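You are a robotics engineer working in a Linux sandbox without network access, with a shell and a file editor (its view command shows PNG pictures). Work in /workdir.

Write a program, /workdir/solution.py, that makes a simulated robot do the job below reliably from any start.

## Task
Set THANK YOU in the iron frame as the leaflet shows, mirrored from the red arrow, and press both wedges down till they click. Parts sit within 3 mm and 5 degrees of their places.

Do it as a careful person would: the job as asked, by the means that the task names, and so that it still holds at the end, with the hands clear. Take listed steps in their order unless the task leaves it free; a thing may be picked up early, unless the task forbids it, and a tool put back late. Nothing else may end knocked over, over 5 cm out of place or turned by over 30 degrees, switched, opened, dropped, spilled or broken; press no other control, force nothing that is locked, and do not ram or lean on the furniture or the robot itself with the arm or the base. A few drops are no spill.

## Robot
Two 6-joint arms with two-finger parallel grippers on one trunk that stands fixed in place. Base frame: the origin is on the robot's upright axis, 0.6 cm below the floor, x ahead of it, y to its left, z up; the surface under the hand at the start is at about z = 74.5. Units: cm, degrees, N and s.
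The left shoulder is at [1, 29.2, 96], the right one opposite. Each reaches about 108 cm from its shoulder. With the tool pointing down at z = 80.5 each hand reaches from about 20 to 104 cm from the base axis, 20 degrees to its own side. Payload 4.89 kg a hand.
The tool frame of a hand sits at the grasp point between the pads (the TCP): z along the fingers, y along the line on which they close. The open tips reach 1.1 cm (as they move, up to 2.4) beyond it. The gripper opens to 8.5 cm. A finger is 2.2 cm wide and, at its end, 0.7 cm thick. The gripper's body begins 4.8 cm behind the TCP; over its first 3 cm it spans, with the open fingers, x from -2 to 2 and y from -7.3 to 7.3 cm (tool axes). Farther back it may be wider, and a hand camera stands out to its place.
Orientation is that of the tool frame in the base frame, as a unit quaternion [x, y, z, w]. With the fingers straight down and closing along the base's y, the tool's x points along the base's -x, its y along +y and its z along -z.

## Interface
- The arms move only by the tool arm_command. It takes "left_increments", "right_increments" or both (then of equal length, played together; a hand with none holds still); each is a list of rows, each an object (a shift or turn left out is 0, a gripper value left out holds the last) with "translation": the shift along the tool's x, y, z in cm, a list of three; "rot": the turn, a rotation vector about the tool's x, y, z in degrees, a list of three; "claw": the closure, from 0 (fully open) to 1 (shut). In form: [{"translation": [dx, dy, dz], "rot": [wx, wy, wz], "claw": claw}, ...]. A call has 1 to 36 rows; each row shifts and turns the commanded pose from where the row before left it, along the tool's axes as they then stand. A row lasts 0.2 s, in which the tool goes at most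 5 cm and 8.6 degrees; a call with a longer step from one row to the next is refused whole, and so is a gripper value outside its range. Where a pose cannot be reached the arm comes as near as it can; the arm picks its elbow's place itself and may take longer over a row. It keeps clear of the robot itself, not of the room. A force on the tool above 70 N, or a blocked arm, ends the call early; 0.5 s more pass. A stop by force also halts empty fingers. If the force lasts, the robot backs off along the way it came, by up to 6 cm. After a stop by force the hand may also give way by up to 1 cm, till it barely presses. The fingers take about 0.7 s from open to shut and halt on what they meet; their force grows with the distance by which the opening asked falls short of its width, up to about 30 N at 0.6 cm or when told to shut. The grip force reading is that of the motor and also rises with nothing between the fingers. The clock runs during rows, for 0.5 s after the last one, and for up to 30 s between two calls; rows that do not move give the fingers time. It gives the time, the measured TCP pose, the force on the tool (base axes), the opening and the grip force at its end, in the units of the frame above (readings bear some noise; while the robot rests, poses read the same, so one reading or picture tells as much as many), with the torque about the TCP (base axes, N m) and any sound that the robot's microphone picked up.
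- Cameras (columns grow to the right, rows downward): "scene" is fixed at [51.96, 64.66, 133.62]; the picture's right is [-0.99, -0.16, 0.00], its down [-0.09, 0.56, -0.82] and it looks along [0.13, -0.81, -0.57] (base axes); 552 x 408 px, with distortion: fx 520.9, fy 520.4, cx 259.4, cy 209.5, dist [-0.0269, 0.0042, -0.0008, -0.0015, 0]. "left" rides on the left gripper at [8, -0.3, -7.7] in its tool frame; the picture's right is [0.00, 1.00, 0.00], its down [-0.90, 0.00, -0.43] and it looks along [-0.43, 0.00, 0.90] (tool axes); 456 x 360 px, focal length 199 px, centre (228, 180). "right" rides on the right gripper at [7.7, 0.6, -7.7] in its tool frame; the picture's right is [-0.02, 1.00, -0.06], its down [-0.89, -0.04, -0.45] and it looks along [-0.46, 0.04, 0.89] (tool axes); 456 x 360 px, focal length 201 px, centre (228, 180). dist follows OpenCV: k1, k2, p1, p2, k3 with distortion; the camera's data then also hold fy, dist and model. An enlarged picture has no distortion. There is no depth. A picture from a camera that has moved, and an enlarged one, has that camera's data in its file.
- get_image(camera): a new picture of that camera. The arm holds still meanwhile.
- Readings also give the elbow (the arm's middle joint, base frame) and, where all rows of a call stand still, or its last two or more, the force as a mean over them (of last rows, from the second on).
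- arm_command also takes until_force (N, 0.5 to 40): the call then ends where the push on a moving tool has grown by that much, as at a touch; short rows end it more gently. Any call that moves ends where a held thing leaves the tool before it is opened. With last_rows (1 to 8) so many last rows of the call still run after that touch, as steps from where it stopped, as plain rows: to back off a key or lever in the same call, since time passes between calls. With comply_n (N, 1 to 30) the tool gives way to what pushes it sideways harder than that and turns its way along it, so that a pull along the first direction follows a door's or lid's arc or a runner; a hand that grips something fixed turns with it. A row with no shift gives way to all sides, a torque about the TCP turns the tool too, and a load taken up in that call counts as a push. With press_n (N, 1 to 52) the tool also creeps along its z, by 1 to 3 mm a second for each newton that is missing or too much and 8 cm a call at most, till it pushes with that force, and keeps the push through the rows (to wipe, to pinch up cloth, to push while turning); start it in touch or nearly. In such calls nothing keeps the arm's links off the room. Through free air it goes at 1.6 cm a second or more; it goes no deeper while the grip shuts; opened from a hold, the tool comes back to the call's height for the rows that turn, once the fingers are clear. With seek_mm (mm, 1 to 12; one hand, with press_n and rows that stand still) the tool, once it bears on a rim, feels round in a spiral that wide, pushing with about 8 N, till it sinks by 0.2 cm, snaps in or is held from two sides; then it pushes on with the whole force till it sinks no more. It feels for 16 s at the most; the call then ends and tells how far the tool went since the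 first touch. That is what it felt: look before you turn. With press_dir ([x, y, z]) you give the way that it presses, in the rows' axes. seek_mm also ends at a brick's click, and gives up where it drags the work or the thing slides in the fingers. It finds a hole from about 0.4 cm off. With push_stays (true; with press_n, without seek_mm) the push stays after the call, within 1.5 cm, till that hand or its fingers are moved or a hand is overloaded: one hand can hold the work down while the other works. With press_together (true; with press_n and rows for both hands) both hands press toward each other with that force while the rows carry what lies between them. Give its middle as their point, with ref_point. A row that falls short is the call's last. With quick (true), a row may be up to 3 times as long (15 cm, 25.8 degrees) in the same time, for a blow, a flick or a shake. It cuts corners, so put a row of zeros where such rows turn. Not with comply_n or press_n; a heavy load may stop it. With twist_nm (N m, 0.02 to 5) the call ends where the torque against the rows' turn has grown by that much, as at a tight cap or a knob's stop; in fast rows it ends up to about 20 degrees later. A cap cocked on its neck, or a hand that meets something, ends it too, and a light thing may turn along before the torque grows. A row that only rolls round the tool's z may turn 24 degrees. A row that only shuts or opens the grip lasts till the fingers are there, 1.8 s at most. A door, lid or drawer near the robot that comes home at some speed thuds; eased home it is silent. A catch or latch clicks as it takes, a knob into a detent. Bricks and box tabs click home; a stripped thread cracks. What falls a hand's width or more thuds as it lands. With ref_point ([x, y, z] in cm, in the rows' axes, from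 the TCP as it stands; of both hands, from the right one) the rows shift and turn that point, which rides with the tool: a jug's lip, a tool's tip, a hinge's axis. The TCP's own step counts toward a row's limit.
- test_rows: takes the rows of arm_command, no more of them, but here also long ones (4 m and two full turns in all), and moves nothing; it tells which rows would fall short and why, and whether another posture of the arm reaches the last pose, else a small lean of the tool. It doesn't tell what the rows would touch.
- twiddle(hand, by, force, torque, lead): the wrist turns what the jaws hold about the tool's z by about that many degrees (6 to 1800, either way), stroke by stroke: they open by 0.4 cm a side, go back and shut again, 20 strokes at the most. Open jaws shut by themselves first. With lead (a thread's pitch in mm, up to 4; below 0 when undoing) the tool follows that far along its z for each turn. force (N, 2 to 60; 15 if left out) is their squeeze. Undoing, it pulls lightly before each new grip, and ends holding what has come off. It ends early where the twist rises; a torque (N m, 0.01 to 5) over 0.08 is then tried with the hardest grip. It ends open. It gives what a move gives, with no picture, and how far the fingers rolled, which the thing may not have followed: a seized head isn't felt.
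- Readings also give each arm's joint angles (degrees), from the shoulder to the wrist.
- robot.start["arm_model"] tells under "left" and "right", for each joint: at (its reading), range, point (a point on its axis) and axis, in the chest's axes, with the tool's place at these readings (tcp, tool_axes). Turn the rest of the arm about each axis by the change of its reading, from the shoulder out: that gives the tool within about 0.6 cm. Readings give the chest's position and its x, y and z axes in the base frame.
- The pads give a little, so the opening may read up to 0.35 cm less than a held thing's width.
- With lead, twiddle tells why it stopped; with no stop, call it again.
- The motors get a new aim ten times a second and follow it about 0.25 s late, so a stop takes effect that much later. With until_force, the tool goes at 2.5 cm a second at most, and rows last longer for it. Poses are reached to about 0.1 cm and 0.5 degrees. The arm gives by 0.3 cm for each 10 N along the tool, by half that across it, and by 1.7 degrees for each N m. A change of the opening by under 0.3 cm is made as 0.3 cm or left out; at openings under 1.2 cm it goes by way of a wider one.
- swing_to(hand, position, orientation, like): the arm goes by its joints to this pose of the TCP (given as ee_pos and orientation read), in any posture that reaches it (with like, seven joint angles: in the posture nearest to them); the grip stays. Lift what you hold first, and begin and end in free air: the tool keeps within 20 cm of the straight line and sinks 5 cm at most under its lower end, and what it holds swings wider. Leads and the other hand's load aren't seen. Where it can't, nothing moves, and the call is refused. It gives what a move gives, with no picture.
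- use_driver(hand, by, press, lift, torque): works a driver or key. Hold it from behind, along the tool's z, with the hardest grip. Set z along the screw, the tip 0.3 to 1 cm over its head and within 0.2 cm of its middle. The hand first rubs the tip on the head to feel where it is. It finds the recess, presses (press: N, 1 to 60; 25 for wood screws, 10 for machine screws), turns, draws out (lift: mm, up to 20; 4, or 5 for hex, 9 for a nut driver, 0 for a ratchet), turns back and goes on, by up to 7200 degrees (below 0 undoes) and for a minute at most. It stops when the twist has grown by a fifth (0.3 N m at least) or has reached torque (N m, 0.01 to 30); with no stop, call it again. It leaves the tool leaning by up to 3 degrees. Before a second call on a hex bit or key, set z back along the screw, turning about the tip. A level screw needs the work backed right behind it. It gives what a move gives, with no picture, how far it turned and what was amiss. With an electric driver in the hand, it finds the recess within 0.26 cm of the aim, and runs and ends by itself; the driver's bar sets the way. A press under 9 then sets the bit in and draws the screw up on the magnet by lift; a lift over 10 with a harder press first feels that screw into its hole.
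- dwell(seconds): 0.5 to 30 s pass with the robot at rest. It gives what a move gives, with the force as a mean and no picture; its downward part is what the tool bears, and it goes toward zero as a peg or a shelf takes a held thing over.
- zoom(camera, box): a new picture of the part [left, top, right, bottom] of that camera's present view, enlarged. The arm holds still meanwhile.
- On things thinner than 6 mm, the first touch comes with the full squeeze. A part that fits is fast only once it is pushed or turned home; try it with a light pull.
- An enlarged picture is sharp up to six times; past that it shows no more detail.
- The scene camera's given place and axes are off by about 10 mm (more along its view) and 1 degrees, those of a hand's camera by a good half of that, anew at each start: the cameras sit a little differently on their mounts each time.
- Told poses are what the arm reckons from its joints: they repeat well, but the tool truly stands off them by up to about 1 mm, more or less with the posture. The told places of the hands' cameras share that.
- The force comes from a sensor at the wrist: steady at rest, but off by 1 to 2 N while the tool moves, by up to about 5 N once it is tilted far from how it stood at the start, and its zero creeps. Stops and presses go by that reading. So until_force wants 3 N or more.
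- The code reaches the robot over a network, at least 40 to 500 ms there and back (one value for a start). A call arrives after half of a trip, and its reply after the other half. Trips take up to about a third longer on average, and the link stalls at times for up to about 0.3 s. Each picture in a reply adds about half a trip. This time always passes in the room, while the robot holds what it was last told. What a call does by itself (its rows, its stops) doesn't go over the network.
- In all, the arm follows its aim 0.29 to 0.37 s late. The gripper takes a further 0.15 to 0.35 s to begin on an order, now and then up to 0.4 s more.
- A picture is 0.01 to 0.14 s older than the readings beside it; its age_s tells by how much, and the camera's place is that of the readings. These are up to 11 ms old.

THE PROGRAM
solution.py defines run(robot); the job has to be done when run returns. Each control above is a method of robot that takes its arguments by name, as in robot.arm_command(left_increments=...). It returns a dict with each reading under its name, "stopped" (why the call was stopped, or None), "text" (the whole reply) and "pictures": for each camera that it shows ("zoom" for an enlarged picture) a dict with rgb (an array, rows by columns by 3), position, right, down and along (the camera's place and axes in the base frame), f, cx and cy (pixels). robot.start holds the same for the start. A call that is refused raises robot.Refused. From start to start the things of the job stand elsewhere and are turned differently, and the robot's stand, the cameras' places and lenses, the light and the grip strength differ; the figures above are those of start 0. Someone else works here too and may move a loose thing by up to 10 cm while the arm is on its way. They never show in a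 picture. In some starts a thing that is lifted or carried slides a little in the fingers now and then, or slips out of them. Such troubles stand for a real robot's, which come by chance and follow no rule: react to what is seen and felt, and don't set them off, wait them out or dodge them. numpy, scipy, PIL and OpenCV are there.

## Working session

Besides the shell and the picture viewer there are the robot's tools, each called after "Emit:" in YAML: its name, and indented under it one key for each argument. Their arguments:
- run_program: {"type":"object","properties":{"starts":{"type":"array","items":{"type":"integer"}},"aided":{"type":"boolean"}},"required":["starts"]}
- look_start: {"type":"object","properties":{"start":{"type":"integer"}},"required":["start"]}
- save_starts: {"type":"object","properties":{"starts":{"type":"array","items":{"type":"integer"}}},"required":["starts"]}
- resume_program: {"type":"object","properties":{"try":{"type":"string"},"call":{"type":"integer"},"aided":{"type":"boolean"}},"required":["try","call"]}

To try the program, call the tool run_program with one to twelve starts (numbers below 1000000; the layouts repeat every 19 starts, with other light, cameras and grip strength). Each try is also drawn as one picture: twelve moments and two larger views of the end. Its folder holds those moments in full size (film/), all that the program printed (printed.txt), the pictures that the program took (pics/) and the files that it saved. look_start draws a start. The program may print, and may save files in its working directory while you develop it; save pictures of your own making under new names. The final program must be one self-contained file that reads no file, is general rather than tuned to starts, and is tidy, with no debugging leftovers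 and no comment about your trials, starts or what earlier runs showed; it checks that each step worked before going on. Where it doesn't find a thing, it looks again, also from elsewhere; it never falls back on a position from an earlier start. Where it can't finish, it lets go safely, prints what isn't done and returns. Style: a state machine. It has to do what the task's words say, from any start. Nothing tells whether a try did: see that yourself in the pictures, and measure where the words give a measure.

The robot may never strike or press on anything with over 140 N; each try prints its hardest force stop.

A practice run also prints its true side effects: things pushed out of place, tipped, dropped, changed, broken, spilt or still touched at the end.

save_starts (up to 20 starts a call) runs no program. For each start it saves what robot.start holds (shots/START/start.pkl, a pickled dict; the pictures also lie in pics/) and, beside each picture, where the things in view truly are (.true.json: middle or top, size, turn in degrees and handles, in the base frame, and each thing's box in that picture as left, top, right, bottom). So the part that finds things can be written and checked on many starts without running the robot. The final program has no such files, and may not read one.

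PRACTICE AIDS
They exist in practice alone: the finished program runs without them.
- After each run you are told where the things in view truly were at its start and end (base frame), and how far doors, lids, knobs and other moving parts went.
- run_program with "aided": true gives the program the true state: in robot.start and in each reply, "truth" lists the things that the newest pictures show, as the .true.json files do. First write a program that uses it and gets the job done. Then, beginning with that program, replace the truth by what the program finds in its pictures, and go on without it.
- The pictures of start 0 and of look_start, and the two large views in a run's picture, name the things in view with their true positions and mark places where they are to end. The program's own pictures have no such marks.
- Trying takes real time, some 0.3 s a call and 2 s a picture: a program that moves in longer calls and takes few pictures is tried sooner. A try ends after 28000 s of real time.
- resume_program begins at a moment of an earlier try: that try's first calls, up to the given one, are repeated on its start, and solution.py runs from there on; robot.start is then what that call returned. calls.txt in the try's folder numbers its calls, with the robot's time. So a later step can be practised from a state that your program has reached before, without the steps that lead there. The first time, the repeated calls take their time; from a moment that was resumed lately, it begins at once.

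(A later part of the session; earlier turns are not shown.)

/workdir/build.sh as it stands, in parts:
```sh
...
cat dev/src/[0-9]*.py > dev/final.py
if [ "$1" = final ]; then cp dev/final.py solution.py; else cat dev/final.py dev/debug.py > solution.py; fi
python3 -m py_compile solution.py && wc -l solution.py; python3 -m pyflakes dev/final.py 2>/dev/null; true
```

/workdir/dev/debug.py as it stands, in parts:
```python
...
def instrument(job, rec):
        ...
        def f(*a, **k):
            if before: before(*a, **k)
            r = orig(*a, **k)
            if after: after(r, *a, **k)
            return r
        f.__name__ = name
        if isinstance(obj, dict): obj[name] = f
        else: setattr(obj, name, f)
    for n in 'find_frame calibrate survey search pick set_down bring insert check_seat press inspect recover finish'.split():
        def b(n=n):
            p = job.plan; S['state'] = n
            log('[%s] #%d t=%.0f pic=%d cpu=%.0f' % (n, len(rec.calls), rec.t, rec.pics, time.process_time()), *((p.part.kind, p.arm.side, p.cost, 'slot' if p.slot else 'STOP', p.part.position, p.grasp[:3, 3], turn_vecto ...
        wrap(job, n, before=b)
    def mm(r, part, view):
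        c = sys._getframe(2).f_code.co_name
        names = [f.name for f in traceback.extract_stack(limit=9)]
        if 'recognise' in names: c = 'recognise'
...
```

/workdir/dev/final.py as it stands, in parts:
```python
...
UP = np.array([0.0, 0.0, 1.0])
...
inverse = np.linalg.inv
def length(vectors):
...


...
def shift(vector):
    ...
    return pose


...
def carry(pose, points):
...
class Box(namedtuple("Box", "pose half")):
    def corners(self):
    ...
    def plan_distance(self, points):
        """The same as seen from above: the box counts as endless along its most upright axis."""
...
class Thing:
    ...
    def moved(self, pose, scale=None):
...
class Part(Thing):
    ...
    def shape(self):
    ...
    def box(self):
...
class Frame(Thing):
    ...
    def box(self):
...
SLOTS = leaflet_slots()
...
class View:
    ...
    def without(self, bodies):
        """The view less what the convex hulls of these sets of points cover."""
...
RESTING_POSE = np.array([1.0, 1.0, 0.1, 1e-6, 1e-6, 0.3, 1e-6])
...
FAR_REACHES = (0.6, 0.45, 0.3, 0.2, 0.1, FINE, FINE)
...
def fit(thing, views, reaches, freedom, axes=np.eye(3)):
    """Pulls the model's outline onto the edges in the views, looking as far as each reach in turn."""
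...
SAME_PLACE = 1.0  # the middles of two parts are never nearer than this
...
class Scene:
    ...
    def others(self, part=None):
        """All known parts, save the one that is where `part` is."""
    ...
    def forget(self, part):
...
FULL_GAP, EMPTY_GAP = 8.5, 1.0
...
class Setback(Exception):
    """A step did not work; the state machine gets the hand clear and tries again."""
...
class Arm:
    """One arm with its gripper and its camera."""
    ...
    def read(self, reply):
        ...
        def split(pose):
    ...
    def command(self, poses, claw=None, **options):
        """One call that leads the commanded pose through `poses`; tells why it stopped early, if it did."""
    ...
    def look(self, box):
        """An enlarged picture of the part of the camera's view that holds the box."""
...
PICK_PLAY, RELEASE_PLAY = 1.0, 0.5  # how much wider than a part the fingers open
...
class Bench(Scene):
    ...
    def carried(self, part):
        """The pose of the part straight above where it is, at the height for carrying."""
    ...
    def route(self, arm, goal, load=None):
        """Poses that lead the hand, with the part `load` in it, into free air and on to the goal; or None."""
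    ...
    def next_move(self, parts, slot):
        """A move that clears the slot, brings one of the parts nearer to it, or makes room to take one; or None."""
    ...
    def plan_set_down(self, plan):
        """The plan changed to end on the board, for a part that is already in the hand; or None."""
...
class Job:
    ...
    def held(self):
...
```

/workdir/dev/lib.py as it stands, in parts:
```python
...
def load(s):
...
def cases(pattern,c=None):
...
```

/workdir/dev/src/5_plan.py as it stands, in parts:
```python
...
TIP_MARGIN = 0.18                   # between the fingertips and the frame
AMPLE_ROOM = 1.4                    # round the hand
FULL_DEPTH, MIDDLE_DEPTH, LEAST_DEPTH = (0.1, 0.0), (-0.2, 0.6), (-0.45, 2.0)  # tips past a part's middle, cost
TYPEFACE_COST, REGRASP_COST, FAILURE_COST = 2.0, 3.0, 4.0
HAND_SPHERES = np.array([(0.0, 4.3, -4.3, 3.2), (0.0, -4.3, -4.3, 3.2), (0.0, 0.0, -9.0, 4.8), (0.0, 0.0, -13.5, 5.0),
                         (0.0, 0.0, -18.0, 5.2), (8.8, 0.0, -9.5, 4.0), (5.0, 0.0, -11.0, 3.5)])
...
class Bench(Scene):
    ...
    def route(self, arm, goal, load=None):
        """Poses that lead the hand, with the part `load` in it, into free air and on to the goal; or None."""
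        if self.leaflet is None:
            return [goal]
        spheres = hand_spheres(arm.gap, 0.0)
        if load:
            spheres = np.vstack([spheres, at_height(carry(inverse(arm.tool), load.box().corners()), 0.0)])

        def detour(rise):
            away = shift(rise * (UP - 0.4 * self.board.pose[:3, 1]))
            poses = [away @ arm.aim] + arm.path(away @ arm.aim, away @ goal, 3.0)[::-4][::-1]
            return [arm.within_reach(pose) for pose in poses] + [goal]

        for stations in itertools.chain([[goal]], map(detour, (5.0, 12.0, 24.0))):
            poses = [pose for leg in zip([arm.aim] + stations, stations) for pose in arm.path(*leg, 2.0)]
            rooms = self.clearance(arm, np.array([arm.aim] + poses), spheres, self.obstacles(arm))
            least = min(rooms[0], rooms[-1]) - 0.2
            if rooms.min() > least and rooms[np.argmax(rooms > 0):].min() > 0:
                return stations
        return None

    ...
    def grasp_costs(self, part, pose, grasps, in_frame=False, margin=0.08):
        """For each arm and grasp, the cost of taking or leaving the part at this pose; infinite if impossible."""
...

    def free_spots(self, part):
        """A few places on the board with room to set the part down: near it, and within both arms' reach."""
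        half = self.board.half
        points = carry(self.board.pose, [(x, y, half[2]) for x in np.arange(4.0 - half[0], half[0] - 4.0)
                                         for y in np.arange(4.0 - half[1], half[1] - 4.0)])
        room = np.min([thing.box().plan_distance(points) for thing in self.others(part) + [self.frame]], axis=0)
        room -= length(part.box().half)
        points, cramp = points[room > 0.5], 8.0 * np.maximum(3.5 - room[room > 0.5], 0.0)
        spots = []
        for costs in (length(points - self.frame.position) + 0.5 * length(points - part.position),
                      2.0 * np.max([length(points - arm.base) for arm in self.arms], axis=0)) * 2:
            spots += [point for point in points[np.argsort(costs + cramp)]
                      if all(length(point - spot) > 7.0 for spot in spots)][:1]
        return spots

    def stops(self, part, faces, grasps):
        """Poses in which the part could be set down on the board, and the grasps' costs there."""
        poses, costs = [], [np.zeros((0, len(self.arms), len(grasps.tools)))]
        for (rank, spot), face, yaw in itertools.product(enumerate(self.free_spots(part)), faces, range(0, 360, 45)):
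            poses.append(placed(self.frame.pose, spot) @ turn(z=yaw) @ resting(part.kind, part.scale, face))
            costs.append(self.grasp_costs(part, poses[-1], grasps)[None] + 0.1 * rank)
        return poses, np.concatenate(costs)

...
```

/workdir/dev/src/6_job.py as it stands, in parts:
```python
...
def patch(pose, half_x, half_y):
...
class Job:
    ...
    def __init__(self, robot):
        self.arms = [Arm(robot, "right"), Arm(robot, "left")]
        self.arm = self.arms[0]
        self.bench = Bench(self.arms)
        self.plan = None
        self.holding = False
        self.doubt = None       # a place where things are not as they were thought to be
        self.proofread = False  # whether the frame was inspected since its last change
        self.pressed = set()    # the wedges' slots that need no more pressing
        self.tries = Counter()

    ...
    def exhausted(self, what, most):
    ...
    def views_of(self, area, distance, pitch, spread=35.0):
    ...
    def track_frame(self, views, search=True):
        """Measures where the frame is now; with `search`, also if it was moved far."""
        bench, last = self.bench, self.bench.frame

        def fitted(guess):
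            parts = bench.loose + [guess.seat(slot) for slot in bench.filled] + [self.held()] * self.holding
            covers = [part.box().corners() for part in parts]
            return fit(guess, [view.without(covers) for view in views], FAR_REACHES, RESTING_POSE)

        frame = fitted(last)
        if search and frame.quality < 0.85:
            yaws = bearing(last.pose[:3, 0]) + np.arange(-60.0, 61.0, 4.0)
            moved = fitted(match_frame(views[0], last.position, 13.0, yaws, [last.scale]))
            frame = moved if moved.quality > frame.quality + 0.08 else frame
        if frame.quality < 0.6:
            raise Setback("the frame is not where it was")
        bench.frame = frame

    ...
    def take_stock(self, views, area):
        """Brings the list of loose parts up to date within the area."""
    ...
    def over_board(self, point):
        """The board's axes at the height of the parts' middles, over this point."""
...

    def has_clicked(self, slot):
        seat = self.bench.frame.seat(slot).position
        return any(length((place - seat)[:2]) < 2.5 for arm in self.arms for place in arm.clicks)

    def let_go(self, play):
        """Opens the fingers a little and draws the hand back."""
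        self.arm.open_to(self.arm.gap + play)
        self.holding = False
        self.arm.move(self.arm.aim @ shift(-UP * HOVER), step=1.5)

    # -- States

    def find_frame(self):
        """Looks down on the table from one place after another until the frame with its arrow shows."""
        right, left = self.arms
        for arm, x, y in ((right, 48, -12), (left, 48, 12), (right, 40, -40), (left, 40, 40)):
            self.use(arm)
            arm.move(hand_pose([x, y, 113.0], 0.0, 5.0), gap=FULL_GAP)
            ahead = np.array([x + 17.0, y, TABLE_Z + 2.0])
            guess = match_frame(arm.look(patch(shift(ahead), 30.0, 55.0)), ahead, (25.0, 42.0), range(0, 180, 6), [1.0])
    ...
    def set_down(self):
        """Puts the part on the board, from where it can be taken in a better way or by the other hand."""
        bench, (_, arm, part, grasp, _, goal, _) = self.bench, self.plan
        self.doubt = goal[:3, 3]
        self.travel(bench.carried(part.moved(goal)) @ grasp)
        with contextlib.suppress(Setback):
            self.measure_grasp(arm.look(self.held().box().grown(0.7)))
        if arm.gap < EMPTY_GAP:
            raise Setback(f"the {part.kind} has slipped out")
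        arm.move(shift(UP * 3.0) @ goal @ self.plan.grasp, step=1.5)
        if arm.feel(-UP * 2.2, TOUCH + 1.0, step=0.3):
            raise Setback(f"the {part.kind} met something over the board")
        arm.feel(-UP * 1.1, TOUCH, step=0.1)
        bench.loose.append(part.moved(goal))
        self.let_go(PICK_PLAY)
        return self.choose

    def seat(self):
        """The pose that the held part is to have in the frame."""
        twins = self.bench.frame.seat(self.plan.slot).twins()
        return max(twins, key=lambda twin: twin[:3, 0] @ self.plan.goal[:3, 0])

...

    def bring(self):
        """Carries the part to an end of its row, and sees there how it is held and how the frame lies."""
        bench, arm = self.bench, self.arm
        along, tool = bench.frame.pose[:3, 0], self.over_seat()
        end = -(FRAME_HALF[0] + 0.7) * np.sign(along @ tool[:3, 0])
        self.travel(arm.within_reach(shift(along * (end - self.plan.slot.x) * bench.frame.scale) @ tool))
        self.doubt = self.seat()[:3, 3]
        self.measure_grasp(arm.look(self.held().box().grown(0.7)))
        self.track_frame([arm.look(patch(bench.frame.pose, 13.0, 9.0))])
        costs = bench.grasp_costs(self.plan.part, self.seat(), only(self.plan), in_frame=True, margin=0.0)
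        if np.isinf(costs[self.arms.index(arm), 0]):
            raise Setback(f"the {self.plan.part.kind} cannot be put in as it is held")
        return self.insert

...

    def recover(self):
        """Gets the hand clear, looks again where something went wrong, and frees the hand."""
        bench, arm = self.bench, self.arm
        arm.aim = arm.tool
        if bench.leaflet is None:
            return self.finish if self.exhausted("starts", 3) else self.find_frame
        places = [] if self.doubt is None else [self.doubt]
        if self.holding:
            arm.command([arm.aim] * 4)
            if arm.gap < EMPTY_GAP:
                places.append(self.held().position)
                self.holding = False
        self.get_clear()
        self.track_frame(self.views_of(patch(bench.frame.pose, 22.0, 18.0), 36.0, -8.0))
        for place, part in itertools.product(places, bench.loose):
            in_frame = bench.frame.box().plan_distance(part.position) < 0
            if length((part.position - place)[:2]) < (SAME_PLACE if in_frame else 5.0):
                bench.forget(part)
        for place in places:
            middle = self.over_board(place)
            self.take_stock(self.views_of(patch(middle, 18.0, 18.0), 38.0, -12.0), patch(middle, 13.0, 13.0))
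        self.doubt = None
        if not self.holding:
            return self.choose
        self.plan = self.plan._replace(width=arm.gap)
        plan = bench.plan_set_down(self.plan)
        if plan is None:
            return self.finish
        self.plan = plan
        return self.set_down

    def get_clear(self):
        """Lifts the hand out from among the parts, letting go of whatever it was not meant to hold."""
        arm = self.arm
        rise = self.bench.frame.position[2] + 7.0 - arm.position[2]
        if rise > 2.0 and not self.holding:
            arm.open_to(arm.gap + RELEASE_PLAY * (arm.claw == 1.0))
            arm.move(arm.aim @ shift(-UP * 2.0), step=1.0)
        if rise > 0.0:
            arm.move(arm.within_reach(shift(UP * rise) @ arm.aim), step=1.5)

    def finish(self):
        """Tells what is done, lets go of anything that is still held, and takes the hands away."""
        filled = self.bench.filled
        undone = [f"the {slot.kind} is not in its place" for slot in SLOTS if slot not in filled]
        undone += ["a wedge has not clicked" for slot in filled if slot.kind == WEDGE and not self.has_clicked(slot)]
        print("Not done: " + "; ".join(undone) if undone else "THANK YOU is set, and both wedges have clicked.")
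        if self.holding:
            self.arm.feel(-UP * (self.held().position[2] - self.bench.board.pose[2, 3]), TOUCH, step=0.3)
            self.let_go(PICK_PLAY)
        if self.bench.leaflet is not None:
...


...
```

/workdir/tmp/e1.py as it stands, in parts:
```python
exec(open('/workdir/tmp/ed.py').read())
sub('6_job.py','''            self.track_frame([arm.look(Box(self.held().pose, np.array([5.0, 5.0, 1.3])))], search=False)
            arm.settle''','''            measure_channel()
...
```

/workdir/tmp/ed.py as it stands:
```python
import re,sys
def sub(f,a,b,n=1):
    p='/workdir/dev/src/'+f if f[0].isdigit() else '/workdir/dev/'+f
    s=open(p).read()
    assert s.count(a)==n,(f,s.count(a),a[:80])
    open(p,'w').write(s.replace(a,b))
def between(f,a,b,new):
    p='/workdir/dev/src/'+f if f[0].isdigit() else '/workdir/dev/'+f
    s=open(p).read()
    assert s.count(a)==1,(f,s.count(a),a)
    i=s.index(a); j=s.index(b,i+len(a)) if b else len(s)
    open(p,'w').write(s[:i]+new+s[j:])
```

Emit:
run_program:
  starts: [50,51,54,48,40]

```text
start 50: the program ran to its end; ended at 808 s after 378 calls; force stops 0; side effects: none; picture: runs/033_start50/film.png
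truly, at the start (base frame, cm): letter t block middle [58.3, 3.8, 75.7], turned -16.0 degrees; letter h block middle [75.7, -1.5, 75.7], turned 4.0 degrees; letter a block middle [81.4, 6.8, 75.7], turned 63.0 degrees; letter n block middle [53.2, -49.1, 75.7], turned -156.0 degrees; letter k block middle [57.9, -5.1, 75.7], turned -157.0 degrees; letter y block middle [52.9, -42.3, 75.7], turned -135.0 degrees; letter o block middle [70.3, -58.9, 75.0], turned -179.0 degrees; letter u block middle [82.8, -16.4, 75.6], turned 136.0 degrees; sprig block middle [50.3, -20.0, 75.6], turned -74.0 degrees; brass wedge middle [80.1, -33.8, 74.7], turned 2.0 degrees; brass wedge middle [78.8, -26.6, 75.6], turned 9.0 degrees; letter e block middle [62.9, -35.0, 75.9], turned -106.0 degrees; iron type frame middle [66.7, -19.9, 75.4], turned -104.0 degrees; green project board middle [66.3, -19.8, 74.2], turned -104.0 degrees; letter l block middle [78.1, -6.7, 75.9], turned -99.0 degrees
truly, at the end (base frame, cm): letter t block middle [67.7, -27.0, 76.2], turned -104.0 degrees; letter h block middle [68.3, -24.6, 76.2], turned -104.0 degrees; letter a block middle [69.0, -21.8, 76.2], turned -104.0 degrees; letter n block middle [69.8, -18.8, 76.2], turned 76.0 degrees; letter k block middle [70.5, -16.0, 76.2], turned -104.0 degrees; letter y block middle [62.6, -25.7, 76.2], turned -104.0 degrees; letter o block middle [63.3, -22.9, 76.2], turned 76.0 degrees; letter u block middle [64.1, -20.0, 76.2], turned -104.0 degrees; sprig block middle [65.1, -16.1, 76.2], turned -105.0 degrees; brass wedge middle [65.9, -12.6, 76.1], turned -104.0 degrees; brass wedge middle [71.0, -13.9, 76.1], turned -105.0 degrees
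THANK YOU is set, and both wedges have clicked.

start 51: the program ran to its end; ended at 786 s after 403 calls; force stops 0; side effects: none; picture: runs/033_start51/film.png
truly, at the start (base frame, cm): letter t block middle [48.3, -8.9, 75.2], turned -115.0 degrees; letter h block middle [72.5, -6.3, 75.2], turned -45.0 degrees; letter a block middle [65.7, 42.7, 75.2], turned -164.0 degrees; letter n block middle [58.1, 28.6, 75.2], turned -159.0 degrees; letter k block middle [74.3, 16.7, 74.9], turned 63.0 degrees; letter y block middle [57.8, 48.0, 75.2], turned 56.0 degrees; letter o block middle [75.4, 4.6, 74.9], turned 58.0 degrees; letter u block middle [71.2, 31.0, 75.2], turned 142.0 degrees; sprig block middle [42.6, 28.3, 75.2], turned -101.0 degrees; brass wedge middle [52.3, -16.4, 75.1], turned 164.0 degrees; brass wedge middle [58.0, -8.0, 75.1], turned -142.0 degrees; letter e block middle [60.0, -3.0, 75.2], turned -88.0 degrees; iron type frame middle [58.8, 13.3, 74.8], turned -86.0 degrees; green project board middle [58.3, 13.2, 73.6], turned -86.0 degrees; letter l block middle [65.4, 30.2, 75.1], turned -81.0 degrees; greeting leaflet middle [88.1, 15.4, 86.5], turned -86.0 degrees
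truly, at the end (base frame, cm): letter t block middle [62.3, 6.0, 75.8], turned -86.0 degrees; letter h block middle [62.1, 8.8, 75.8], turned 94.0 degrees; letter a block middle [61.9, 12.0, 75.8], turned -86.0 degrees; letter n block middle [61.6, 15.4, 75.8], turned 94.0 degrees; letter k block middle [61.4, 18.7, 75.8], turned -86.0 degrees; letter y block middle [56.4, 5.7, 75.8], turned -86.0 degrees; letter o block middle [56.2, 8.9, 75.8], turned -86.0 degrees; letter u block middle [56.0, 12.2, 75.8], turned -86.0 degrees; sprig block middle [55.7, 16.7, 75.8], turned -86.0 degrees; brass wedge middle [55.4, 20.7, 75.7], turned 93.0 degrees; brass wedge middle [61.2, 21.1, 75.6], turned 93.0 degrees; beech feed block middle [51.7, 86.4, 75.9], turned -79.0 degrees
Setback in insert: the frame is not where it was
THANK YOU is set, and both wedges have clicked.

start 54: the program ran to its end; ended at 793 s after 397 calls; force stops 0; side effects: none; picture: runs/033_start54/film.png
truly, at the start (base frame, cm): letter t block middle [93.8, -12.1, 76.2], turned 58.0 degrees; letter h block middle [84.9, 46.6, 76.6], turned 137.0 degrees; letter a block middle [62.6, -6.3, 76.5], turned 140.0 degrees; letter n block middle [58.7, 42.6, 76.4], turned -50.0 degrees; letter k block middle [79.4, -20.2, 76.3], turned -146.0 degrees; letter y block middle [59.2, 32.7, 76.3], turned 157.0 degrees; letter o block middle [87.2, 13.6, 76.6], turned 120.0 degrees; letter u block middle [76.9, 51.6, 76.4], turned -55.0 degrees; sprig block middle [64.2, 18.8, 76.6], turned -166.0 degrees; brass wedge middle [86.5, 19.2, 76.5], turned 89.0 degrees; brass wedge middle [86.4, -5.3, 76.5], turned 145.0 degrees; iron type frame middle [76.3, 15.8, 76.2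], turned -86.0 degrees; green project board middle [75.8, 15.8, 75.0], turned -86.0 degrees; letter l block middle [82.7, 32.2, 76.6], turned -81.0 degrees; letter e block middle [77.3, 0.0, 76.6], turned -88.0 degrees
truly, at the end (base frame, cm): letter t block middle [79.6, 9.0, 77.1], turned -86.0 degrees; letter h block middle [79.4, 11.6, 77.1], turned 94.0 degrees; letter a block middle [79.2, 14.7, 77.1], turned -86.0 degrees; letter n block middle [78.9, 17.9, 77.1], turned -86.0 degrees; letter k block middle [78.7, 21.0, 77.1], turned -86.0 degrees; letter y block middle [74.0, 8.7, 77.1], turned -86.0 degrees; letter o block middle [73.8, 11.7, 77.1], turned 94.0 degrees; letter u block middle [73.5, 14.9, 77.1], turned -86.0 degrees; sprig block middle [73.3, 19.2, 77.1], turned -86.0 degrees; brass wedge middle [78.6, 23.3, 77.0], turned 94.0 degrees; brass wedge middle [73.0, 23.0, 77.0], turned 94.0 degrees
Setback in pick: the K does not lie as it did
THANK YOU is set, and both wedges have clicked.

start 48: the program ran to its end; ended at 740 s after 382 calls; force stops 0; side effects: none; picture: runs/033_start48/film.png
truly, at the start (base frame, cm): letter t block middle [51.9, 8.4, 75.1], turned 178.0 degrees; letter h block middle [66.1, 41.1, 75.9], turned -40.0 degrees; letter a block middle [51.0, 15.7, 75.5], turned -12.0 degrees; letter n block middle [65.8, 33.5, 75.9], turned 93.0 degrees; letter k block middle [57.1, -8.5, 75.9], turned 107.0 degrees; letter y block middle [56.2, 3.9, 75.9], turned -40.0 degrees; letter o block middle [83.8, -12.3, 75.9], turned 51.0 degrees; letter u block middle [61.1, 47.4, 75.9], turned -165.0 degrees; sprig block middle [54.6, 38.4, 75.9], turned 6.0 degrees; brass wedge middle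 [78.9, 2.5, 75.8], turned 158.0 degrees; brass wedge middle [76.7, -14.7, 75.8], turned 93.0 degrees; iron type frame middle [67.9, 15.4, 75.5], turned -85.0 degrees; green project board middle [67.4, 15.3, 74.3], turned -85.0 degrees; letter l block middle [74.1, 32.3, 76.0], turned -80.0 degrees; letter e block middle [69.5, -0.8, 75.9], turned -87.0 degrees; greeting leaflet middle [95.4, 20.2, 87.2], turned -85.0 degrees
truly, at the end (base frame, cm): letter t block middle [71.2, 8.8, 76.4], turned -85.0 degrees; letter h block middle [71.0, 11.4, 76.4], turned -85.0 degrees; letter a block middle [70.7, 14.4, 76.4], turned -85.0 degrees; letter n block middle [70.4, 17.5, 76.4], turned 95.0 degrees; letter k block middle [70.2, 20.4, 76.4], turned -85.0 degrees; letter y block middle [65.9, 8.4, 76.4], turned -85.0 degrees; letter o block middle [65.7, 11.3, 76.4], turned -85.0 degrees; letter u block middle [65.3, 14.5, 76.4], turned -84.0 degrees; sprig block middle [64.9, 18.5, 76.4], turned -84.0 degrees; brass wedge middle [70.0, 22.7, 76.3], turned 95.0 degrees; brass wedge middle [64.6, 22.2, 76.3], turned -86.0 degrees
Setback in pick: the N does not lie as it did
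THANK YOU is set, and both wedges have clicked.

start 40: the program ran to its end; ended at 742 s after 399 calls; force stops 0; side effects: none; picture: runs/033_start40/film.png
truly, at the start (base frame, cm): letter t block middle [54.4, -5.3, 76.6], turned -65.0 degrees; letter h block middle [50.4, 5.5, 76.3], turned -75.0 degrees; letter a block middle [73.5, 23.8, 76.6], turned 44.0 degrees; letter n block middle [62.2, -24.0, 76.6], turned 111.0 degrees; letter k block middle [59.1, 28.7, 76.6], turned 15.0 degrees; letter y block middle [52.2, -19.7, 76.6], turned 43.0 degrees; letter o block middle [78.6, -18.8, 76.4], turned 144.0 degrees; letter u block middle [66.3, 33.1, 76.2], turned -94.0 degrees; sprig block middle [61.5, 17.1, 76.6], turned 96.0 degrees; brass wedge middle [80.0, -5.2, 76.3], turned 62.0 degrees; brass wedge middle [52.8, 2.1, 76.5], turned -10.0 degrees; letter e block middle [64.2, -17.8, 76.6], turned -98.0 degrees; iron type frame middle [65.7, -2.4, 76.2], turned -96.0 degrees; green project board middle [65.2, -2.3, 75.0], turned -96.0 degrees; letter l block middle [74.8, 12.3, 76.5], turned -91.0 degrees; beech feed block middle [69.5, 72.8, 77.1], turned -134.0 degrees
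truly, at the end (base frame, cm): letter t block middle [67.9, -9.7, 77.1], turned -96.0 degrees; letter h block middle [68.1, -7.1, 77.1], turned -96.0 degrees; letter a block middle [68.4, -4.1, 77.1], turned -96.0 degrees; letter n block middle [68.7, -0.8, 77.1], turned 84.0 degrees; letter k block middle [69.0, 2.2, 77.1], turned -96.0 degrees; letter y block middle [62.3, -9.1, 77.1], turned -96.0 degrees; letter o block middle [62.6, -6.0, 77.1], turned 84.0 degrees; letter u block middle [62.9, -2.8, 77.1], turned -96.0 degrees; sprig block middle [63.3, 1.4, 77.1], turned -96.0 degrees; brass wedge middle [63.7, 5.2, 77.0], turned 85.0 degrees; brass wedge middle [69.3, 4.7, 77.0], turned -96.0 degrees
Setback in pick: the K does not lie as it did
THANK YOU is set, and both wedges have clicked.
```

```bash
cd /workdir; cp dev/versions/v030.py solution.py; echo 50; grep -n "^\[pick\|^\[set_down\|carry\|grasp change" runs/033_start50/log.txt | tail -12 | cut -c1-260; echo; echo all carries with detours or set_downs; for s in 40 48 51 54; do echo $s; grep -h -A1 "^\[set_down" runs/033_start$s/log.txt | grep carry | cut -c1-240;  grep -h "carry [2-9]\|carry 1[0-9]" runs/033_start$s/log.txt | cut -c1-300; done; echo; grep -n -B14 -A12 "PRINT Setback" runs/033_start51/log.txt | cut -c1-200
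```

```text
50
210:    grasp change [ 0.11 -0.02 -0.08] [0.   0.03 0.06] gap 3.20/3.20
224:[pick] #314 t=661 pic=103 cpu=43 wedge right 22.058 STOP [ 80.06 -33.85  74.71] [-2.19  0.    0.55] [ -0. -90.  -0.]
227:[set_down] #320 t=676 pic=104 cpu=43
228:    carry 1 stations; load in board [[10.2, 16.9, 6.0], [14.0, 10.2, 6.0]] half [34.03 14.77  0.39]
231:    grasp change [ 0.03 -0.01 -0.05] [-0.01  3.35  0.17] gap 3.20/3.20
234:[pick] #327 t=693 pic=105 cpu=44 wedge right 16.495 STOP [ 72.71 -35.88  75.58] [-2.16  0.    1.25] [  90.      0.   -155.88]
237:[set_down] #333 t=711 pic=106 cpu=44
238:    carry 8 stations; load in board [[14.1, 10.1, 6.0], [14.1, 8.1, 11.0], [12.9, 5.8, 11.0], [10.8, 2.0, 10.9], [8.8, -1.8, 10.9], [6.8, -5.6, 11.0], [4.8, -9.4, 11.0], [3.0, -12.8, 11.1], [3.0, -10.8, 6.1]] half [34.03 14.77  0.39]
241:    grasp change [-0.12 -0.03  0.18] [ 0.   -1.86 -0.21] gap 3.20/3.20
244:[pick] #340 t=730 pic=107 cpu=44 wedge right 3.427 slot [ 55.06 -20.06  75.68] [-0.55  0.    2.19] [0. 0. 0.]
248:    carry 1 stations; load in board [[3.0, -10.8, 6.1], [10.0, -2.1, 6.1]] half [34.03 14.77  0.39]
250:    grasp change [ 0.06 -0.02  0.01] [-0.    0.03  0.02] gap 3.20/3.20

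all carries with detours or set_downs
40
    carry 1 stations; load in board [[1.5, 15.1, 6.9], [-0.8, -10.3, 6.2]] half [33.78 14.28  0.39]
48
51
    carry 1 stations; load in board [[-2.3, 16.3, 6.7], [-16.5, 0.3, 6.3]] half [35.53 14.65  0.39]
    carry 1 stations; load in board [[9.6, -12.1, 24.6], [14.5, -10.7, 6.3]] half [35.53 14.65  0.39]
54
    carry 1 stations; load in board [[29.3, 16.0, 6.7], [14.4, -10.0, 6.2]] half [34.65 14.03  0.39]
    carry 1 stations; load in board [[44.2, -3.5, 6.2], [16.4, -8.0, 6.2]] half [34.65 14.03  0.39]

129-    mismatch rate Y 0.048 q 0.834 pic 82 in frame [ 7.27 -3.    0.04]
130-    seated Y True [-0.04 -0.08  0.04] [-0.    0.    0.38]
131-[pick] #246 t=501 pic=82 cpu=37 O left 5.676 slot [75.42  4.58 74.75] [-1.17  0.    2.23] [  0. -15.   0.]
132-    mismatch rate O 0.061 q 0.773 pic 83 in frame [ 9.87 15.83 -0.87]
133-    feel False way 2.58 went 2.51 F [0.  1.2 0.9] 
134-[bring] #252 t=516 pic=83 cpu=37
135-    carry 1 stations; load in board [[9.8, 16.5, 6.7], [11.1, -2.3, 6.3]] half [35.53 14.65  0.39]
136-    mismatch measure_grasp O 0.058 q 0.720 pic 84 in frame [11.18 -2.87  4.19]
137-    mismatch measure_grasp O 0.056 q 0.738 pic 84 in frame [11.17 -2.87  4.19]
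138-    mismatch measure_grasp O 0.053 q 0.763 pic 84 in frame [11.17 -2.87  4.19]
139-    grasp change [-0.02  0.04  0.07] [ 0.    0.34 -0.17] gap 3.61/3.61
140-    frame q 0.830 moved [ 0.    0.01 -0.02] -0.127 pic 85
141-[insert] #255 t=522 pic=85 cpu=37
142-    feel False way 1.60 went 1.59 F [ 0.   0.  -0.3] [-0.6  -0.01  1.46]
143:PRINT Setback in insert: the frame is not where it was
144-[recover] #258 t=526 pic=86 cpu=37
145-    carry 1 stations; load in board [[3.5, -2.3, 6.6], [-5.7, -5.7, 24.0]] half [35.53 14.65  0.39]
146-    carry 1 stations; load in board [[-5.7, -5.7, 24.0], [4.0, -6.9, 24.0]] half [35.53 14.65  0.39]
147-    frame q 0.981 moved [-0.   -0.04  0.03] -0.032 pic 88
148-    carry 1 stations; load in board [[4.0, -6.9, 24.0], [-3.2, -10.8, 24.6]] half [35.53 14.65  0.39]
149-    carry 1 stations; load in board [[-3.2, -10.8, 24.6], [9.6, -12.1, 24.6]] half [35.53 14.65  0.39]
150-[set_down] #268 t=544 pic=90 cpu=37
151-    carry 1 stations; load in board [[9.6, -12.1, 24.6], [14.5, -10.7, 6.3]] half [35.53 14.65  0.39]
152-    mismatch measure_grasp O 0.059 q 0.706 pic 91 in frame [ 14.53 -11.17   4.19]
153-    mismatch measure_grasp O 0.058 q 0.688 pic 91 in frame [ 14.53 -11.17   4.19]
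154-    mismatch measure_grasp O 0.058 q 0.703 pic 91 in frame [ 14.53 -11.17   4.19]
155-    mismatch measure_grasp O 0.057 q 0.764 pic 91 in frame [ 14.53 -11.17   4.19]
```

```bash
cd /workdir; cat dev/lib.py; cat tmp/a2.py; cat dev/cases.py | head -60; cat tmp/plan.py; python3 tmp/a2.py 033_start51 "[85,86]"
```

```text
import os
os.environ.setdefault('OMP_NUM_THREADS','1'); os.environ.setdefault('OPENBLAS_NUM_THREADS','1')
import glob,pickle,time,sys,json
sys.path.insert(0,'/workdir')
for _f in sorted(glob.glob('/workdir/dev/src/[0-9]*.py')):
    exec(compile(open(_f).read(),_f,'exec'))
from mont import mont
np.set_printoptions(suppress=True,linewidth=200,precision=2)
def load(s):
    f=sorted(glob.glob(f'/workdir/runs/*_start{s}/data.pkl'))[-1]
    return pickle.load(open(f,'rb'))
def V(d):
    rgb=cv2.GaussianBlur(d['rgb'].astype(np.float32),(0,0),0.8)
    h,w=rgb.shape[:2]
    return View(rgb,d['pose'],d['f'],d['centre'],d['white'],np.unpackbits(d['seen'])[:h*w].reshape(h,w))
def bgr(v): return np.clip(v.rgb,0,255).astype(np.uint8)[...,::-1].copy()
def kind_of(t):
    n=t['name']
    if n.startswith('letter'): return n.split()[1].upper()
    if 'sprig' in n: return 'sprig'
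    if 'wedge' in n: return 'wedge'
def draw(im,v,thing,col=(0,0,255),k=1):
    p,n,r=v.visible_outline(thing)
    for q in v.project(p) if len(p) else []:
        x,y=np.round((q+.5)*k-.5).astype(int)
        if 0<=x<im.shape[1] and 0<=y<im.shape[0]: im[y,x]=col
    return im
DS=[1,3,4,5,7,9,12,16,21,24]
def truths(D):
    TT={}
    for d in D['cal']+[x['over'] for c,T,st in D['scan'] for x in st]:
        for t in d['truth']: TT[t['name'],tuple(t['centre'])]=t
    return list(TT.values())
exec(open('/workdir/dev/replay.py').read())
def zooms(r): return sorted(glob.glob(f'/workdir/runs/{r}/pics/*_zoom.png'),key=lambda f:int(f.split('/')[-1].split('_')[0]))
class Case:
    def __init__(s,d,files,run):
        s.__dict__.update(d); s.files=files; s.raw=d['views']; del s.views; s.n=s.raw[-1]['n']; s.run=run
        S=s.S=Bench([]); S.frame=d['frame'] and Frame(*d['frame']); S.loose=[Part(*p) for p in d['loose']]; S.filled=[SLOTS[i] for i in d['filled']]
        S.board=d['board'] and Box(*d['board']); S.leaflet=d['leaflet'] and Box(*d['leaflet'])
        s.held=d['held'] and Part(*d['held']); s.part=d.get('part') and Part(*d['part'])
    @cached_property
    def views(s): return [V({**d,'rgb':cv2.imread(s.files[d['n']-1])[...,::-1]}) for d in s.raw]
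def cases(pattern,c=None):
    for f in sorted(glob.glob(f'/workdir/runs/{pattern}/cases.pkl')):
        r=f.split('/')[-2]; files=zooms(r)
        for d in pickle.load(open(f,'rb')):
            if c in (None,d['c']): yield Case(d,files,r)
def dots(v,f,text=''):
    im=bgr(v); im[v.seen==0]=(im[v.seen==0]*.7+(50,0,0)).astype(np.uint8)
    p,n,r=v.visible_outline(f)
    if len(p):
        miss,found=v.find_edges(p,n,r,FINE); ok=found&(np.abs(miss)<np.maximum(.03,1.2/v.density(p)))
        for q,o in zip(v.project(p),ok): cv2.circle(im,tuple(np.round(q).astype(int)),1,(0,255,0) if o else (0,0,255),-1)
    cv2.putText(im,text,(2,16),0,.55,(0,255,255),2); return im
exec(open('/workdir/dev/lib.py').read())
run=sys.argv[1]; Z=zooms(run); print(len(Z))
ims=[]
for n in eval(sys.argv[2]):
    i=cv2.imread(Z[n-1]); i=cv2.resize(i,None,fx=400/max(i.shape),fy=400/max(i.shape)); cv2.putText(i,str(n),(2,16),0,.6,(0,255,255),2); ims.append(i)
mont(ims,"tmp/o.png",4)
# python3 dev/cases.py RUN_DIR SOURCE.py : replays a run with the source it ran with, and saves the inputs of the vision steps
import os,sys
os.environ['OMP_NUM_THREADS']='1'
import glob,pickle
exec(compile(open(sys.argv[2]).read(),sys.argv[2],'exec'))
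exec(open('/workdir/dev/replay.py').read())
replay(sys.argv[1],int(sys.argv[3]) if len(sys.argv)>3 else 10**9)
pickle.dump(CASES,open(sys.argv[1]+'/cases.pkl','wb'))
exec(open('/workdir/dev/lib.py').read())
for d in sorted(glob.glob('/workdir/runs/'+sys.argv[1])):
    run=d.split('/')[-1]
    st,calls=pickle.load(open(d+'/record.pkl','rb'))
    class R: start=st
    arms=[Arm(R,k) for k in('right','left')]
    B=next(c for c in cases(run) if c.by=='pick').S; B.arms=arms
    t0=time.time(); o=[]
    for slot in SLOTS:
        for n in range(5):
            p=B.next_move([q for q in B.loose if q.kind==slot.kind],slot)
            if p is None: o.append(slot.kind+':NONE'); break
            T=p.part.pose@p.grasp; lean=np.degrees(np.arccos(min(1,-T[2,2])))
            p.arm.tool=p.arm.aim=B.carried(p.part)@p.grasp; p.arm.gap=p.width; B.forget(p.part)
            r=B.route(p.arm,B.carried(p.part.moved(p.goal))@p.grasp,p.part.moved(B.carried(p.part)))
            o.append(f"{p.part.kind[:2]}{'' if p.slot else '*'}:{p.arm.side[0]}{p.cost:.1f}"+(f"/{lean:.0f}" if lean>3 else '')+('' if r and len(r)==1 else f' R{r and len(r)}'))
            if p.slot: B.filled.append(slot); break
            B.loose.append(p.part.moved(p.goal))
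    print(run,' '.join(o),round(time.time()-t0))
122
```

View /workdir/tmp/o.png

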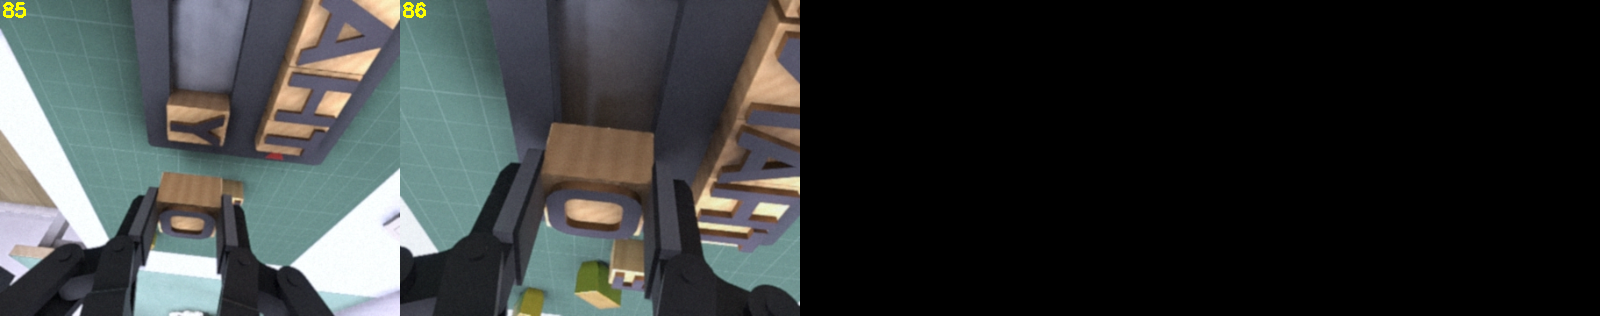

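```bash
cd /workdir; cat > tmp/chan.py <<'E'
exec(open('/workdir/dev/lib.py').read())
R=[]
for pat in ('033_*','029_*','017_*'):
  for c in cases(pat,'track'):
    if c.by!='insert': continue
    S=c.S; covers=[p.box().corners() for p in S.others()+[c.held]]
    f=fit(S.frame,[v.without(covers) for v in c.views],FAR_REACHES,RESTING_POSE)
    p=carry(inverse(S.frame.pose),c.held.position)
    R.append((f.quality,c.run,c.n,carry(inverse(f.pose),c.held.position)-p))
R.sort(key=lambda r:r[0]); print(len(R))
for r in R[:14]: print(r)
E
python3 tmp/chan.py
cat > tmp/plan2.py <<'E'
exec(open('/workdir/dev/lib.py').read())
seen=set()
for d in sorted(glob.glob('/workdir/runs/0*/cases.pkl'),reverse=True):
    run=d.split('/')[-2]; s=run.split('start')[1]
    if s in seen or int(run[:3])<14 or int(s)%2!=int(sys.argv[1]): continue
    st,calls=pickle.load(open(d[:-9]+'/record.pkl','rb'))
    class R: start=st
    arms=[Arm(R,k) for k in('right','left')]
    c=next((c for c in cases(run) if c.by=='pick'),None)
    if c is None or c.S.filled or len(c.S.loose)!=13: continue
    seen.add(s); B=c.S; B.arms=arms
    t0=time.time(); o=[]; tot=0
    for slot in SLOTS:
        for n in range(5):
            p=B.next_move([q for q in B.loose if q.kind==slot.kind],slot)
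            if p is None: o.append(slot.kind+':NONE'); break
            tot+=p.cost*(n==0)
            T=p.part.pose@p.grasp; lean=np.degrees(np.arccos(min(1,-T[2,2])))
            p.arm.tool=p.arm.aim=B.carried(p.part)@p.grasp; p.arm.gap=p.width; B.forget(p.part)
            r=B.route(p.arm,B.carried(p.part.moved(p.goal))@p.grasp,p.part.moved(B.carried(p.part)))
            P=carry(inverse(B.board.pose),[(t@inverse(p.grasp))[:3,3] for t in r]) if r else np.zeros((1,3))
            if not p.slot or not r or len(r)>1:
                o.append(f"{p.part.kind[:2]}{'' if p.slot else '*'}:{p.arm.side[0]}{p.cost:.0f}"+(f"/{lean:.0f}" if lean>3 else '')+f"[e{P[:,1].min()+B.board.half[1]:.0f} z{P[:,2].max():.0f}]")
            if p.slot: B.filled.append(slot); break
            B.loose.append(p.part.moved(p.goal))
    print(s,'%.0f'%tot,' '.join(o),flush=True)
E
(python3 tmp/plan2.py 0 > tmp/p0.txt & python3 tmp/plan2.py 1 > tmp/p1.txt; wait); sort -n tmp/p0.txt tmp/p1.txt | tee tmp/plan_before.txt
```

```text
214
(np.float64(0.5784313725490197), '033_start51', 86, array([-0.  ,  0.01, -0.  ]))
(np.float64(0.6330275229357798), '029_start32', 109, array([-0.04, -0.  , -0.01]))
(np.float64(0.7108433734939759), '033_start51', 100, array([-0.03, -0.01, -0.01]))
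(np.float64(0.7446808510638298), '017_start5', 59, array([-0.03, -0.02, -0.01]))
(np.float64(0.75), '029_start19', 160, array([ 0.05, -0.02, -0.01]))
(np.float64(0.75), '029_start32', 114, array([-0.01, -0.03,  0.  ]))
(np.float64(0.7575757575757576), '017_start17', 96, array([ 0., -0.,  0.]))
(np.float64(0.7598039215686274), '017_start5', 64, array([-0.07, -0.  , -0.01]))
(np.float64(0.7631578947368421), '033_start51', 81, array([ 0.02, -0.03,  0.  ]))
(np.float64(0.7807017543859649), '017_start17', 103, array([ 0.01, -0.01, -0.01]))
(np.float64(0.7894736842105263), '017_start11', 92, array([ 0.06, -0.  ,  0.02]))
(np.float64(0.7972972972972973), '017_start14', 59, array([-0.05, -0.03, -0.03]))
(np.float64(0.7990196078431373), '029_start32', 73, array([0.  , 0.02, 0.06]))
(np.float64(0.8), '017_start14', 107, array([ 0.04, -0.01, -0.  ]))
0 34 O*:r7[e7 z6]
1 38 
2 37 we*:r9/12[e4 z6]
3 47 N*:l7[e15 z6] we*:l8/11[e15 z6]
5 40 we*:r19[e4 z6] we*:r15/30[e4 z6]
6 32 
8 46 T*:l8[e4 z6] U*:l11/20[e4 z6]
10 32 
11 34 
13 36 K*:l7/8[e14 z6] O*:l7/9[e4 z6]
14 33 
15 36 
16 48 T*:r10/24[e4 z6] K*:r8/8[e6 z6]
17 37 O*:l8[e4 z6]
18 33 
19 34 O*:r7[e7 z6]
20 37 
21 37 we*:r9/11[e4 z6]
22 48 N*:l7[e14 z6] we*:l9/9[e14 z6]
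23 61 Y*:l9[e14 z6] we*:r22[e4 z6] we*:r16/30[e4 z6]
24 40 we*:r19[e4 z6] we*:r15/30[e4 z6]
25 32 
26 31 
27 46 T*:l8[e4 z6] U*:l12/19[e4 z6]
28 33 
29 32 
30 34 
31 53 we*:r22[e25 z6] we*:r17/30[e2 z11]
32 34 K*:l7/9[e15 z6]
33 33 
34 36 
35 49 T*:r10/25[e4 z6] K*:r8/8[e6 z6]
36 37 O*:r8/15[e4 z6]
37 33 
38 34 O*:r7[e7 z6]
40 37 we*:r10/14[e4 z6]
48 32 
50 54 we*:r22[e25 z6] we*:r17/30[e2 z11]
51 34 K*:l7/8[e15 z6]
54 49 T*:r11/21[e4 z6] K*:r8/8[e6 z6]
```

```bash
cd /workdir; python3 - <<'E'
exec(open('tmp/ed.py').read())
sub('5_plan.py','''AMPLE_ROOM = 1.4                    # round the hand
''','''AMPLE_ROOM = 1.4                    # round the hand
BRINK = 10.0                        # the strip along the board's front from which a part may roll off the table
''')
sub('5_plan.py','''        def detour(rise):
            away = shift(rise * (UP - 0.4 * self.board.pose[:3, 1]))
''','''        def detour(rise, retreat):
            away = shift(rise * UP - retreat * self.board.pose[:3, 1])
''')
sub('5_plan.py','''itertools.chain([[goal]], map(detour, (5.0, 12.0, 24.0))):''','''itertools.chain([[goal]], itertools.starmap(detour, DETOURS)):''')
sub('5_plan.py','''TYPEFACE_COST, REGRASP_COST, FAILURE_COST = 2.0, 3.0, 4.0
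''','''BRINK_COST, TYPEFACE_COST, REGRASP_COST, FAILURE_COST = 0.4, 2.0, 3.0, 4.0
DETOURS = ((2.0, 0.0), (4.0, 0.0), (5.0, 2.0), (12.0, 4.8), (24.0, 9.6))  # upward, and away from the leaflet
''')
sub('5_plan.py','''    def free_spots(self, part):
''','''    def into_brink(self, points):
        return np.maximum(BRINK - self.board.half[1] - carry(inverse(self.board.pose), points)[..., 1], 0.0)

    def free_spots(self, part):
''')
sub('5_plan.py','''        for costs in (length(points - self.frame.position) + 0.5 * length(points - part.position),
                      2.0 * np.max([length(points - arm.base) for arm in self.arms], axis=0)) * 2:
''','''        way = length(points - self.frame.position) + 0.5 * length(points - part.position)
        stretch = 2.0 * np.max([length(points - arm.base) for arm in self.arms], axis=0)
        risk = 8.0 * self.into_brink(points)
        for costs in (way + risk, stretch + risk, way + risk, stretch, stretch):
''')
sub('5_plan.py','''            costs.append(self.grasp_costs(part, poses[-1], grasps)[None] + 0.1 * rank)
''','''            extra = 0.1 * rank + BRINK_COST * self.into_brink(spot)
            costs.append(self.grasp_costs(part, poses[-1], grasps)[None] + extra)
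''')
sub('6_job.py','''        if frame.quality < 0.6:
            raise Setback("the frame is not where it was")''','''        if frame.quality < (0.6 if search else 0.4):
            raise Setback("the frame is not where it was")''')
E
(python3 tmp/plan2.py 0 > tmp/p0.txt & python3 tmp/plan2.py 1 > tmp/p1.txt; wait); sort -n tmp/p0.txt tmp/p1.txt > tmp/plan_after.txt; paste -d'|' tmp/plan_before.txt tmp/plan_after.txt | grep "\["
```

```text
0 34 O*:r7[e7 z6]|0 34 O*:r8[e20 z6]
2 37 we*:r9/12[e4 z6]|2 37 we*:r9/12[e23 z6]
3 47 N*:l7[e15 z6] we*:l8/11[e15 z6]|3 47 N*:l7[e15 z6] we*:l8/11[e15 z6]
5 40 we*:r19[e4 z6] we*:r15/30[e4 z6]|5 41 we*:r20[e10 z6] we*:r15/30[e11 z6]
8 46 T*:l8[e4 z6] U*:l11/20[e4 z6]|8 46 T*:l8[e10 z6] U*:r11/22[e10 z6]
13 36 K*:l7/8[e14 z6] O*:l7/9[e4 z6]|13 36 K*:l7/8[e14 z6] O*:l8/9[e24 z6]
16 48 T*:r10/24[e4 z6] K*:r8/8[e6 z6]|16 49 T*:r10/24[e10 z6] K*:r9/8[e15 z6]
17 37 O*:l8[e4 z6]|17 37 O*:l8[e14 z6]
19 34 O*:r7[e7 z6]|19 34 O*:r8[e20 z6]
21 37 we*:r9/11[e4 z6]|21 37 we*:r9/11[e23 z6]
22 48 N*:l7[e14 z6] we*:l9/9[e14 z6]|22 48 N*:l7[e14 z6] we*:l9/9[e14 z6]
23 61 Y*:l9[e14 z6] we*:r22[e4 z6] we*:r16/30[e4 z6]|23 61 Y*:l9[e14 z6] we*:r22[e10 z6] we*:r16/30[e10 z6]
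24 40 we*:r19[e4 z6] we*:r15/30[e4 z6]|24 41 we*:r20[e10 z6] we*:r15/30[e11 z6]
27 46 T*:l8[e4 z6] U*:l12/19[e4 z6]|27 46 T*:l8[e10 z6] U*:r12/22[e10 z6]
31 53 we*:r22[e25 z6] we*:r17/30[e2 z11]|31 53 we*:r22[e25 z6] we*:r17/30[e25 z6]
32 34 K*:l7/9[e15 z6]|32 34 K*:l7/9[e15 z6]
35 49 T*:r10/25[e4 z6] K*:r8/8[e6 z6]|35 49 T*:r10/25[e10 z6] K*:r9/8[e15 z6]
36 37 O*:r8/15[e4 z6]|36 37 O*:r8/15[e14 z6]
38 34 O*:r7[e7 z6]|38 34 O*:r8[e20 z6]
40 37 we*:r10/14[e4 z6]|40 37 we*:r10/14[e23 z6]
50 54 we*:r22[e25 z6] we*:r17/30[e2 z11]|50 54 we*:r22[e25 z6] we*:r17/30[e25 z6]
51 34 K*:l7/8[e15 z6]|51 34 K*:l7/8[e15 z6]
54 49 T*:r11/21[e4 z6] K*:r8/8[e6 z6]|54 49 T*:r11/21[e10 z6] K*:r9/8[e15 z6]
```

```bash
cd /workdir; python3 - <<'E'
exec(open('tmp/ed.py').read())
sub('6_job.py','''        self.doubt = None       # a place where things are not as they were thought to be
''','''        self.doubt = None       # the place to look at if the present step goes wrong
        self.suspects = []      # places where a step went wrong, not yet looked at again
''')
sub('6_job.py','''        self.let_go(PICK_PLAY)
        return self.choose
''','''        self.let_go(PICK_PLAY)
        self.doubt = None
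        return self.look_round if self.suspects else self.choose
''')
between('6_job.py','''    def recover(self):
''','''    def get_clear(self):''','''    def recover(self):
        """Gets the hand clear; a part on its way to the frame is set down before the hand rises to look."""
        arm = self.arm
        arm.aim = arm.tool
        if self.bench.leaflet is None:
            return self.finish if self.exhausted("starts", 3) else self.find_frame
        if self.doubt is not None:
            self.suspects.append(self.doubt)
            self.doubt = None
        if self.holding:
            arm.command([arm.aim] * 4)
            if arm.gap < EMPTY_GAP:
                self.suspects.append(self.held().position)
                self.holding = False
        self.get_clear()
        return self.unload if self.holding and self.plan.slot else self.look_round

    def look_round(self):
        """Looks again at the frame, and wherever something went wrong."""
        bench = self.bench
        self.track_frame(self.views_of(patch(bench.frame.pose, 22.0, 18.0), 36.0, -8.0))
        for place, part in itertools.product(self.suspects, bench.loose):
            in_frame = bench.frame.box().plan_distance(part.position) < 0
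            if length((part.position - place)[:2]) < (SAME_PLACE if in_frame else 5.0):
                bench.forget(part)
        while self.suspects:
            middle = self.over_board(self.suspects.pop(0))
            self.take_stock(self.views_of(patch(middle, 18.0, 18.0), 38.0, -12.0), patch(middle, 13.0, 13.0))
        return self.unload if self.holding else self.choose

    def unload(self):
        """Chooses a place on the board for the part in the hand."""
        plan = self.bench.plan_set_down(self.plan._replace(width=self.arm.gap))
        if plan is None:
            return self.finish
        self.plan = plan
        return self.set_down

''')
s=open('dev/src/6_job.py').read()
i=s.index('    def get_clear(self):'); j=s.index('    def finish(self):')
gc=s[i:j]; s=s[:i]+s[j:]
s=s.replace('    # -- States\n',gc+'    # -- States\n')
i=s.index('    def seat(self):'); j=s.index('    def bring(self):')
st=s[i:j]; s=s[:i]+s[j:]
s=s.replace('    def has_clicked(self, slot):',st+'    def has_clicked(self, slot):')
open('dev/src/6_job.py','w').write(s)
sub('debug.py','inspect recover finish','inspect recover look_round unload finish')
E
cat > tmp/seq.py <<'E'
import json,glob,cv2,sys,numpy as np
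d='runs/'+sys.argv[1]; a,b=map(int,sys.argv[2:4])
calls=[l.split() for l in open(d+'/calls.txt')]
zs=[int(c[0]) for c in calls if c[3]=='zoom']
tiles=[]
for n,p in zip(zs,sorted(glob.glob(d+'/pics/*_zoom.png'))):
    if a<=n<=b:
        im=cv2.imread(p); s=min(200/im.shape[1],160/im.shape[0]); im=cv2.resize(im,None,fx=s,fy=s,interpolation=cv2.INTER_AREA)
        t=np.zeros((160,200,3),np.uint8); t[:im.shape[0],:im.shape[1]]=im
        cv2.putText(t,str(n),(3,16),0,0.55,(0,255,255),2); tiles.append(t)
while len(tiles)%8: tiles.append(tiles[0]*0)
cv2.imwrite(sys.argv[4],np.vstack([np.hstack(tiles[i:i+8]) for i in range(0,len(tiles),8)]))
E
python3 tmp/seq.py 030_start40 335 395 tmp/o.png; python3 tmp/seq.py 030_start48 180 222 tmp/o2.png
```

```text
(no output)
```

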